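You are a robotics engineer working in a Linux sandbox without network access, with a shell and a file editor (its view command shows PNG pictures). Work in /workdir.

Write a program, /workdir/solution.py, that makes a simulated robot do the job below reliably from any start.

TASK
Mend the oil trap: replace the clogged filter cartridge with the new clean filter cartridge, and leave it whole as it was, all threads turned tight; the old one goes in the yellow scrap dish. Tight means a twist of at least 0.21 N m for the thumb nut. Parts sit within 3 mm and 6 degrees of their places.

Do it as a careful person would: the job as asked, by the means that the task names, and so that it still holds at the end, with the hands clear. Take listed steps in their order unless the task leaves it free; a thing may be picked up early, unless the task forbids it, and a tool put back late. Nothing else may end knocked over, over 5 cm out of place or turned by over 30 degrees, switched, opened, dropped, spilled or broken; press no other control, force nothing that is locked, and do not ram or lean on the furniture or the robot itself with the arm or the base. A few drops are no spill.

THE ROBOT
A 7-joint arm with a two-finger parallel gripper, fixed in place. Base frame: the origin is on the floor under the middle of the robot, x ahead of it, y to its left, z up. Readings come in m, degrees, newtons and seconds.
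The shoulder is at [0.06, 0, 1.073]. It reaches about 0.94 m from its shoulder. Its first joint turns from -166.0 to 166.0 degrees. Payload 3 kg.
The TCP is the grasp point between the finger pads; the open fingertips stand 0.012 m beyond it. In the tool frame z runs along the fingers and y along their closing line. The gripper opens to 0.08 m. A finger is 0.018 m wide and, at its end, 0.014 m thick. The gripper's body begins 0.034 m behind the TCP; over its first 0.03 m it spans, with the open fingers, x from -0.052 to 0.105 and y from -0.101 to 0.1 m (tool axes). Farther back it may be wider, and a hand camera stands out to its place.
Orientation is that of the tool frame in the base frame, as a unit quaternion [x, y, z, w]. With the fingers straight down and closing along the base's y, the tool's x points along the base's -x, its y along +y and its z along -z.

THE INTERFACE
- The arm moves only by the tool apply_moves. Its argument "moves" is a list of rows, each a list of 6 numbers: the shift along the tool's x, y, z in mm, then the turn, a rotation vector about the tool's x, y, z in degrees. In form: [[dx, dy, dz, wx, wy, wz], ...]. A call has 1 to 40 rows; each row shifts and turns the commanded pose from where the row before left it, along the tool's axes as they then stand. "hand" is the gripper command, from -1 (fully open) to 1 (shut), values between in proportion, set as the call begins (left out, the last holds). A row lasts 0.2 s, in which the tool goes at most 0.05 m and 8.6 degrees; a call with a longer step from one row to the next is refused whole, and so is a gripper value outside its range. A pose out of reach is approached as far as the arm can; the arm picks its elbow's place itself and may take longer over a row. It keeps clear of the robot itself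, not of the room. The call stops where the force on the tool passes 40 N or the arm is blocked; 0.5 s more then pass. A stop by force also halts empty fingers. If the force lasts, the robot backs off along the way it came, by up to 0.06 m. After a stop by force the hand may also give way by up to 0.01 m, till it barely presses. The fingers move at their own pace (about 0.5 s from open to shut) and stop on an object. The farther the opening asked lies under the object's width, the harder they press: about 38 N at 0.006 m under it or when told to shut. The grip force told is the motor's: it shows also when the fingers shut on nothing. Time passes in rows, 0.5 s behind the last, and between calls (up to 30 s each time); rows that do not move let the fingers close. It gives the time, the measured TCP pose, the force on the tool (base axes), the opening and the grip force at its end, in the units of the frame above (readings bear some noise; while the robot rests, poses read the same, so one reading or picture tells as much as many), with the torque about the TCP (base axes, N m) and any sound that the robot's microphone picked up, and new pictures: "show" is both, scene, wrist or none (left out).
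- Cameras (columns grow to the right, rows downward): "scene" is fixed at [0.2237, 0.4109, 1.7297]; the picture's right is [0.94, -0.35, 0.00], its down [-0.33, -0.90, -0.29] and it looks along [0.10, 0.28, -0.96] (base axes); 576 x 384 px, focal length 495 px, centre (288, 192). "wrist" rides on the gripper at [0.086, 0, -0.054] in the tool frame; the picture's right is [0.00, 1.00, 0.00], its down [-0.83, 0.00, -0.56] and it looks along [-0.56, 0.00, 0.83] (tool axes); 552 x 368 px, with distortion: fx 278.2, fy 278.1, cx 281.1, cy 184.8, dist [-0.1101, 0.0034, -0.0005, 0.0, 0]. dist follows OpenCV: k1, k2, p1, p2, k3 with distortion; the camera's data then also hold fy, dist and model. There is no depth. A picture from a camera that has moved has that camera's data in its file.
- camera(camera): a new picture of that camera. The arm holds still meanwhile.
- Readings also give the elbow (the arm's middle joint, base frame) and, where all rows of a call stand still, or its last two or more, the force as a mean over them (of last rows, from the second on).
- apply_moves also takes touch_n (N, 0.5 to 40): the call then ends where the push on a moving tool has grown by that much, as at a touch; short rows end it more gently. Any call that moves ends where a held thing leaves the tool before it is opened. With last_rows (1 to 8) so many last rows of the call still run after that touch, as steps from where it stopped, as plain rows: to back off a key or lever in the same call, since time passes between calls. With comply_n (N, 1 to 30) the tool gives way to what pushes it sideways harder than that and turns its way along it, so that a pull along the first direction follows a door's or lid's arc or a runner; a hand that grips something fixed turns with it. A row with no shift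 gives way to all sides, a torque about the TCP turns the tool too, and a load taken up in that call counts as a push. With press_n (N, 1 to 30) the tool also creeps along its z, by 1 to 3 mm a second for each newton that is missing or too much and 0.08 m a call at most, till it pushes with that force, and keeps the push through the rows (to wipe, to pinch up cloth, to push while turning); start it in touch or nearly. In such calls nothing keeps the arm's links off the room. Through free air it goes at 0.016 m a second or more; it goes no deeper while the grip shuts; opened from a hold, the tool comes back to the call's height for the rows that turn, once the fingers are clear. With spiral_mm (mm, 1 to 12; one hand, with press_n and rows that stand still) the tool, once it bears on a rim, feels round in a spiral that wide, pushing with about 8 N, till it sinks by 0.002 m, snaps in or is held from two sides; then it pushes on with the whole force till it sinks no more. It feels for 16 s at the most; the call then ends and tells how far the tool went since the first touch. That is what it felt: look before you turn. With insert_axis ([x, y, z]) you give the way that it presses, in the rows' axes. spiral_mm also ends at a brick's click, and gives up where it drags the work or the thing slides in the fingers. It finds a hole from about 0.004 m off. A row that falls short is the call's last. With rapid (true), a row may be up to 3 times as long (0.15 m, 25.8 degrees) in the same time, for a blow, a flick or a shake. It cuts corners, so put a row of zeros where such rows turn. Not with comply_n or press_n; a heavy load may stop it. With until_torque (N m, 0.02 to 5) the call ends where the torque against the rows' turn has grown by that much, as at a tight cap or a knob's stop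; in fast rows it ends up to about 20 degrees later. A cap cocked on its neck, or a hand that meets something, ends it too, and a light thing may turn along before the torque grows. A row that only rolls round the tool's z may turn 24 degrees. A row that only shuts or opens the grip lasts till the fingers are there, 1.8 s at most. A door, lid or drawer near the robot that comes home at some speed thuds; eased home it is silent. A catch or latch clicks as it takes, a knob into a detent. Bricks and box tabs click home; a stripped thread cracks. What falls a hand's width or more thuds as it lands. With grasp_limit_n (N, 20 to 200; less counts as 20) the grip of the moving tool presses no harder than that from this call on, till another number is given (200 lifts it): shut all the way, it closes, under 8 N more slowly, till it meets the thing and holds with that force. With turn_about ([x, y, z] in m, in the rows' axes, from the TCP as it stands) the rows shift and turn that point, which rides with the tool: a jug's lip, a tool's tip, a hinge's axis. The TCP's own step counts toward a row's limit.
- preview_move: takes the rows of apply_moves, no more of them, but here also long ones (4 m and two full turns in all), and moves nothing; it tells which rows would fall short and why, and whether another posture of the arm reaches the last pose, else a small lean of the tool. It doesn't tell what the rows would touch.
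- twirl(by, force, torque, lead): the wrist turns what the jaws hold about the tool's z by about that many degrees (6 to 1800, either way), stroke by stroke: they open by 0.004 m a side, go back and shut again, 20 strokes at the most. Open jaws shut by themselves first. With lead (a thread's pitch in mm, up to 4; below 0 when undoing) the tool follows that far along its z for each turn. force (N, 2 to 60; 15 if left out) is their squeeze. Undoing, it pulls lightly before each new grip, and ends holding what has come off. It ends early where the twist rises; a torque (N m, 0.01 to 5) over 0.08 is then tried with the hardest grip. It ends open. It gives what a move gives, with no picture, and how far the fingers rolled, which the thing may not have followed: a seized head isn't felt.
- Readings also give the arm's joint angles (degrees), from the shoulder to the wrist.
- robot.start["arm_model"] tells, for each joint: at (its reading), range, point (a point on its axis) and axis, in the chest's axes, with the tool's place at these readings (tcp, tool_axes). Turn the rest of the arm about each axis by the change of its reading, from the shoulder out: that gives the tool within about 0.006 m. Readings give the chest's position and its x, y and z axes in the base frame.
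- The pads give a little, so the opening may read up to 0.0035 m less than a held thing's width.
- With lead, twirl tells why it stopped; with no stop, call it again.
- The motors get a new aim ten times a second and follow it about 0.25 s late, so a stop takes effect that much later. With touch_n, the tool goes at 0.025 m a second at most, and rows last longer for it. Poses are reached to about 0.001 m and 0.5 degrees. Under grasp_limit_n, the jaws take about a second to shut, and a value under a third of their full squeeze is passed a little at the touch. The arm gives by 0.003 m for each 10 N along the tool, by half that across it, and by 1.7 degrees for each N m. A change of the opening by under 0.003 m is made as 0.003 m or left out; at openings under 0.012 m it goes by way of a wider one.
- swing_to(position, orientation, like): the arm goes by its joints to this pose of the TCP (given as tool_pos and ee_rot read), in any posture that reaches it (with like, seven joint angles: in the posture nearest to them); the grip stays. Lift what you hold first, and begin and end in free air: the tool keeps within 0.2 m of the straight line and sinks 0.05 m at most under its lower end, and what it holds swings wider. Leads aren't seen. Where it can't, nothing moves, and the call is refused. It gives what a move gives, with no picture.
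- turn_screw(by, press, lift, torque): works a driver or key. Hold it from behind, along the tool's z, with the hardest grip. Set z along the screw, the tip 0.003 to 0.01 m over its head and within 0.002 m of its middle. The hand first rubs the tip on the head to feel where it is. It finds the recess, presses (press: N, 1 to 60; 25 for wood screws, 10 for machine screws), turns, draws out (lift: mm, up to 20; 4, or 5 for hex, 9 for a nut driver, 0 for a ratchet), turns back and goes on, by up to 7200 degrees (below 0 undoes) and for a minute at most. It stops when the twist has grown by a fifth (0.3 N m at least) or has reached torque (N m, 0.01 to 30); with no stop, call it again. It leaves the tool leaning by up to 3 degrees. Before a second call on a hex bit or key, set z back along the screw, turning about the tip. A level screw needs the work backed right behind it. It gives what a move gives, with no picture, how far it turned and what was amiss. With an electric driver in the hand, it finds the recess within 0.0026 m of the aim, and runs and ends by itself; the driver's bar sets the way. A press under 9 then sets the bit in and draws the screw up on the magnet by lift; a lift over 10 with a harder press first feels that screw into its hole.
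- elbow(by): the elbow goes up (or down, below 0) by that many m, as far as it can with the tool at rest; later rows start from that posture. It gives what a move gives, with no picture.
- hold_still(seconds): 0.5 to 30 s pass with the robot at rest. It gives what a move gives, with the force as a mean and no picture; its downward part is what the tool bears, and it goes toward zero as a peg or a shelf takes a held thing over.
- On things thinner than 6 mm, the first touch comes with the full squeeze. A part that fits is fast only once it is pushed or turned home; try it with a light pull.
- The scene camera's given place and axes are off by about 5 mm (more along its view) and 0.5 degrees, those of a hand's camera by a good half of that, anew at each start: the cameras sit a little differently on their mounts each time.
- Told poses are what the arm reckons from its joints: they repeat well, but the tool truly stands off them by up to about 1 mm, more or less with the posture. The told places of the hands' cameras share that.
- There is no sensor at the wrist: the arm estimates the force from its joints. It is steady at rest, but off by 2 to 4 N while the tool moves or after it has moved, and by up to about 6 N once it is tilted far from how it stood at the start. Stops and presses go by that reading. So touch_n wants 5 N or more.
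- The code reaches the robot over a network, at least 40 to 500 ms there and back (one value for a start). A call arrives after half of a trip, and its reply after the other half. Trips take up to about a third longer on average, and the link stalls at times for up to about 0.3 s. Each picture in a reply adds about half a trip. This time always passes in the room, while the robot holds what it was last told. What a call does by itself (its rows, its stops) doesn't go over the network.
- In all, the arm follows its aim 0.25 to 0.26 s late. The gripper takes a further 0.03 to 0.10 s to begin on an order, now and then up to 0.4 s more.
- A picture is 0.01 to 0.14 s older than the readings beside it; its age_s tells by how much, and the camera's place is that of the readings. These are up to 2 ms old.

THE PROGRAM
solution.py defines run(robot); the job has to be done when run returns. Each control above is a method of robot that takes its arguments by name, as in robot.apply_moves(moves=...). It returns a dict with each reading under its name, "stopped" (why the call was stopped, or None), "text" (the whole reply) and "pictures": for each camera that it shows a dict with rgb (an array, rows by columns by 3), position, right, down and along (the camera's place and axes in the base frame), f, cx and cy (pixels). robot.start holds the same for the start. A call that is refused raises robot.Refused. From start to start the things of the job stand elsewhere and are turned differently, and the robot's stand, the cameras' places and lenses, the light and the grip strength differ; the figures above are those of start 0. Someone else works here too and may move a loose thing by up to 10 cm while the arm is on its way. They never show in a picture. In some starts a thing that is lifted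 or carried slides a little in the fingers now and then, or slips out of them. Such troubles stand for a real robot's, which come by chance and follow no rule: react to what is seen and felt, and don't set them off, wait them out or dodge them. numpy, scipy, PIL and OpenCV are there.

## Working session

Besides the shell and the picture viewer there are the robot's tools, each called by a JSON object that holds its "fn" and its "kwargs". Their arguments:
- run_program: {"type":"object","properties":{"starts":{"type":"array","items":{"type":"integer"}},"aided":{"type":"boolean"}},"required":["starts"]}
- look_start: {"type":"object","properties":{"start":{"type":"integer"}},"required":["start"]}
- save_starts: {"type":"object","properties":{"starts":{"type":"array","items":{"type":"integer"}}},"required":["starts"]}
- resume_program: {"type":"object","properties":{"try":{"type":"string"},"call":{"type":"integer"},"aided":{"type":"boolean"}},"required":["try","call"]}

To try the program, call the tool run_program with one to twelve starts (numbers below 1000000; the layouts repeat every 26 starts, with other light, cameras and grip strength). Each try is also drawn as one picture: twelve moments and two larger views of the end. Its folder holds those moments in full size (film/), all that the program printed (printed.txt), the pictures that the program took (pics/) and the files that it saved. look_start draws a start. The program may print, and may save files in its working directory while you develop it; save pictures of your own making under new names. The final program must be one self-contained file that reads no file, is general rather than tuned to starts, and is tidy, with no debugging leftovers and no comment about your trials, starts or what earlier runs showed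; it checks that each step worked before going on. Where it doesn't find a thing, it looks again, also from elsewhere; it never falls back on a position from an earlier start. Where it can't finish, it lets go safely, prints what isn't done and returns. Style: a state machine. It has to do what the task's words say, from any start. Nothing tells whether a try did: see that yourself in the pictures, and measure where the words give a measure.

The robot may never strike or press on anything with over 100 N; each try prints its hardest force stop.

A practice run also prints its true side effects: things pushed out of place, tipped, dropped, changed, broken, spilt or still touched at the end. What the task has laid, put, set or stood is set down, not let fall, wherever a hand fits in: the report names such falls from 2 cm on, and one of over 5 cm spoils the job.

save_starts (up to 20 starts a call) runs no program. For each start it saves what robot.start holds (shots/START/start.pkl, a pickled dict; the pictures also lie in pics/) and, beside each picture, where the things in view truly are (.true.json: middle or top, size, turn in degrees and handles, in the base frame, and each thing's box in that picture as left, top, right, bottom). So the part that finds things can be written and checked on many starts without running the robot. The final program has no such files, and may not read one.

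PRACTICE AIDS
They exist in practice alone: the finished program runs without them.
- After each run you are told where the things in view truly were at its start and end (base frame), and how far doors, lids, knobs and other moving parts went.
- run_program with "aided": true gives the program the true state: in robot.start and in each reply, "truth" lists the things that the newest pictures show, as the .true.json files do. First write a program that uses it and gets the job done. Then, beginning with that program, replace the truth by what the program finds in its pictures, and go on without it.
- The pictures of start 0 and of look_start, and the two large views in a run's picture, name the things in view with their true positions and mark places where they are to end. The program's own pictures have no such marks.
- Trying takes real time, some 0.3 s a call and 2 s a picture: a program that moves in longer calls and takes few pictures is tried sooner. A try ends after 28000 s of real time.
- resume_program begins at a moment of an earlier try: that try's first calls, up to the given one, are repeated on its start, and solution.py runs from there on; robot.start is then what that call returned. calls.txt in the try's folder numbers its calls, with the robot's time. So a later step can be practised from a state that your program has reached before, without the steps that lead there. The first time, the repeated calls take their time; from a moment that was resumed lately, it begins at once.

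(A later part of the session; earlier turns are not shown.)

View /tmp/a.png

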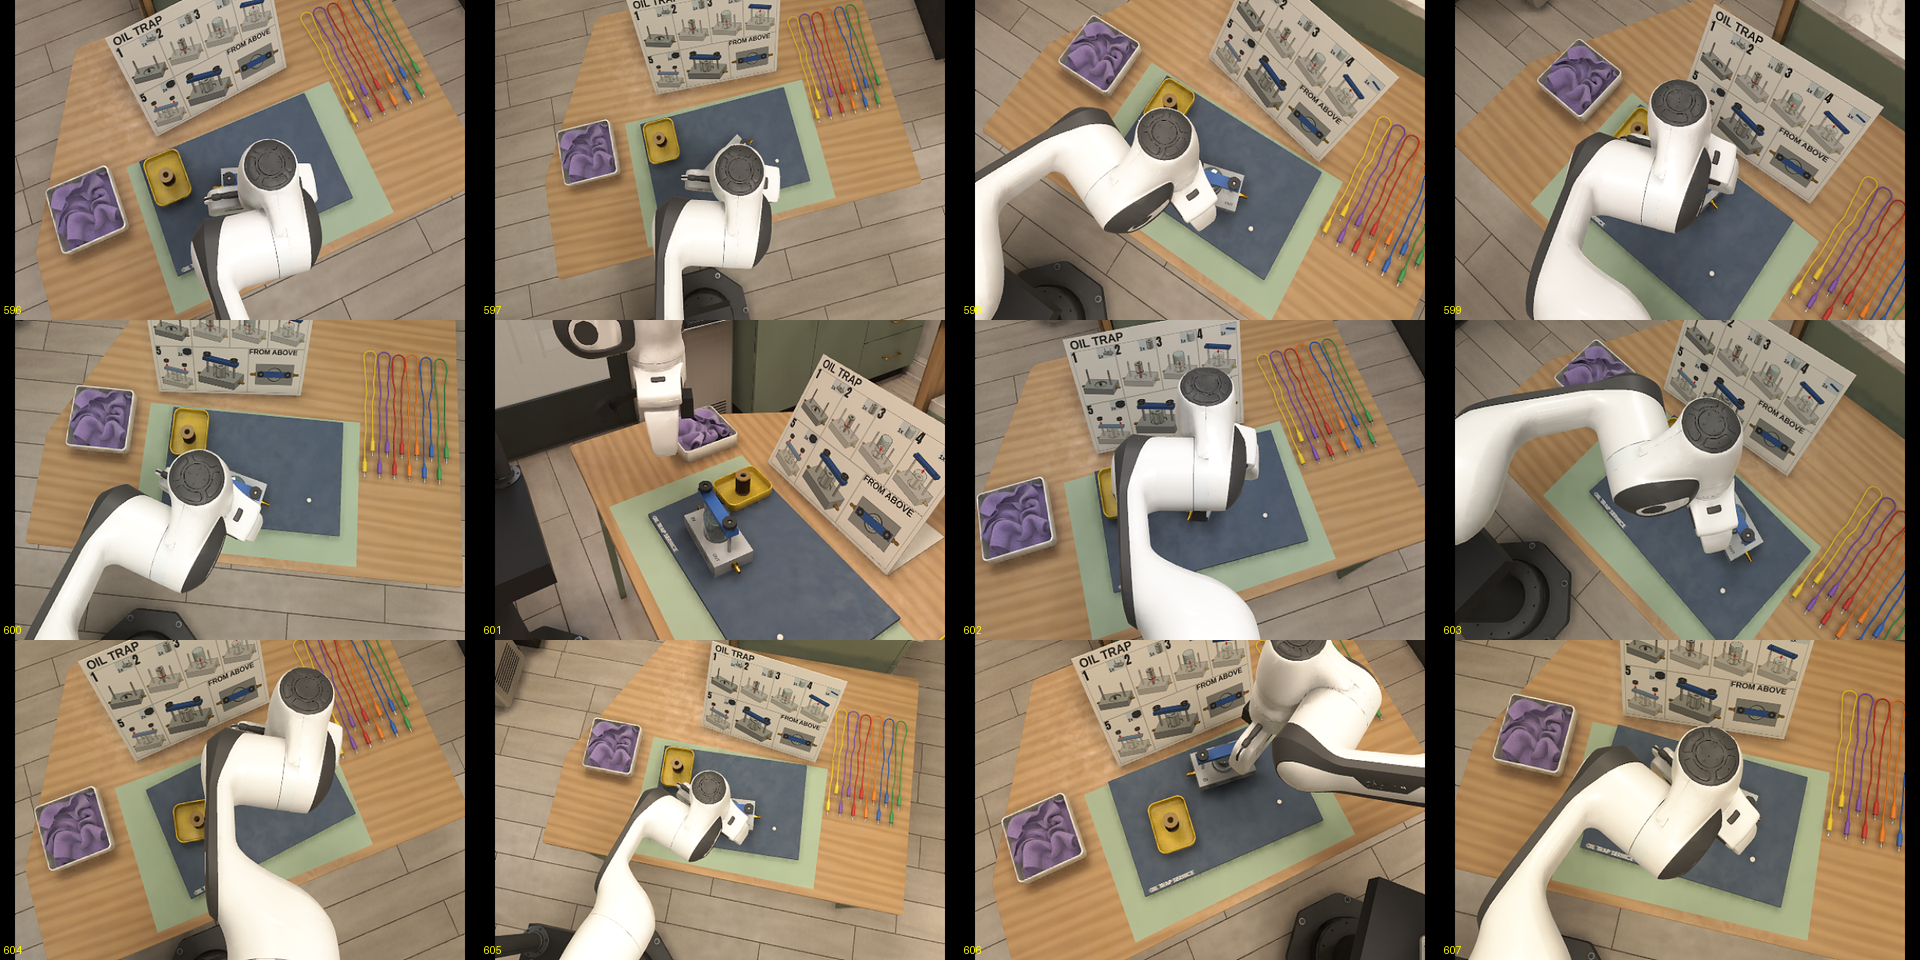

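```bash
cd /workdir && cat > dev/ends.py <<'E'
from PIL import Image, ImageDraw
import glob,sys,os
rs=sorted(glob.glob(f'/workdir/runs/{sys.argv[1]}_start*'))
s=Image.new('RGB',(4*500,3*300))
for i,r in enumerate(rs):
    fs=sorted(glob.glob(r+'/pics/*_wrist.png'),key=lambda f:int(os.path.basename(f).split('_')[0]))
    a=Image.open(fs[-1]).convert('RGB').crop((150,35,410,269)).resize((333,300),Image.LANCZOS)
    b=Image.open(fs[-2]).convert('RGB').crop((205,20,355,290)).resize((167,300),Image.LANCZOS)
    ImageDraw.Draw(a).text((4,284),r[-3:],fill=(255,0,0)); s.paste(a,((i%4)*500,(i//4)*300)); s.paste(b,((i%4)*500+333,(i//4)*300))
s.save('/tmp/a.png')
E
python3 dev/ends.py 106
```

```text
(no output)
```

View /tmp/a.png

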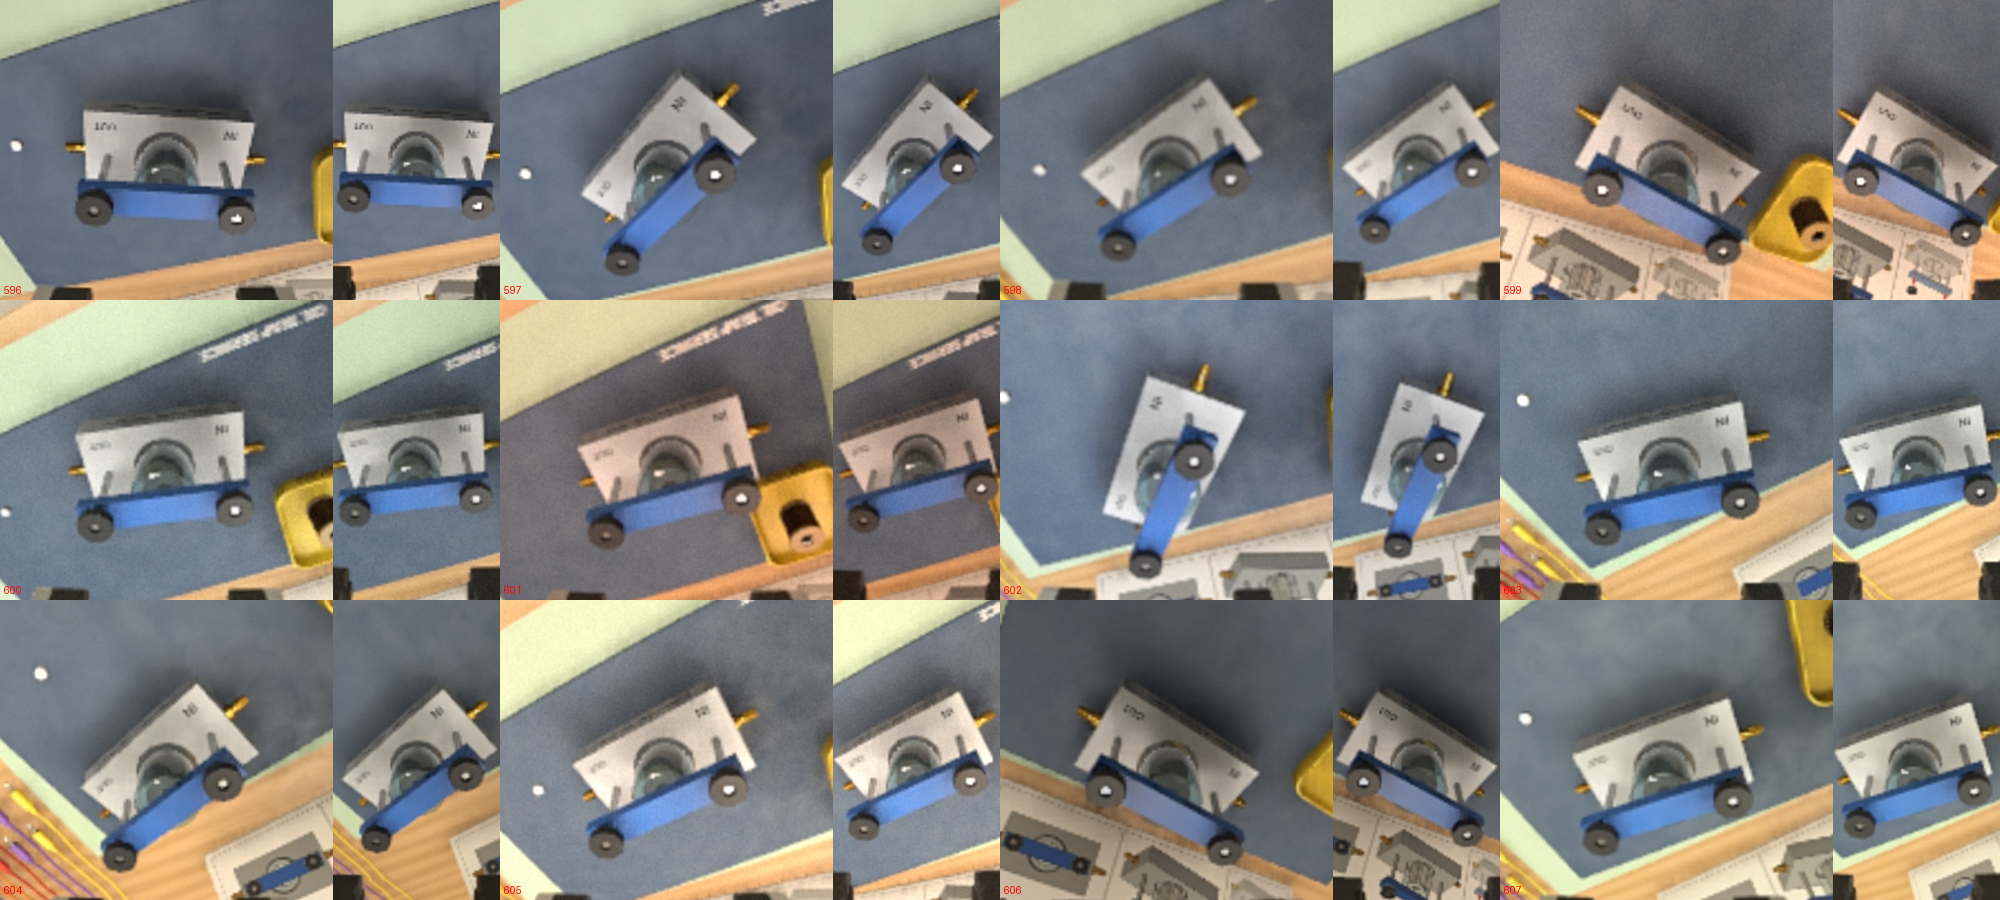

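```bash
cd /workdir && cmp solution.py /tmp/solution_106.py && echo same && wc -l solution.py && python3 -m py_compile solution.py && echo compiled; grep -nE "open\(|pickle|truth|imwrite|np\.load|np\.save|TODO|DEBUG|debug" solution.py | head; grep -nE "^(import|from) " solution.py; grep -niE "#.*(start [0-9]|run [0-9]|trial|earlier run)" solution.py | head; ls runs | tail -16
```

```text
same
2498 solution.py
compiled
7:from contextlib import contextmanager, suppress
8:from copy import copy
9:from enum import Enum
10:from functools import cache, cached_property
11:from itertools import islice, product
13:import cv2
14:import numpy as np
15:from scipy.spatial.transform import Rotation
103_start594
104_start594
105_start594
106_start596
106_start597
106_start598
106_start599
106_start600
106_start601
106_start602
106_start603
106_start604
106_start605
106_start606
106_start607
107_start601
```

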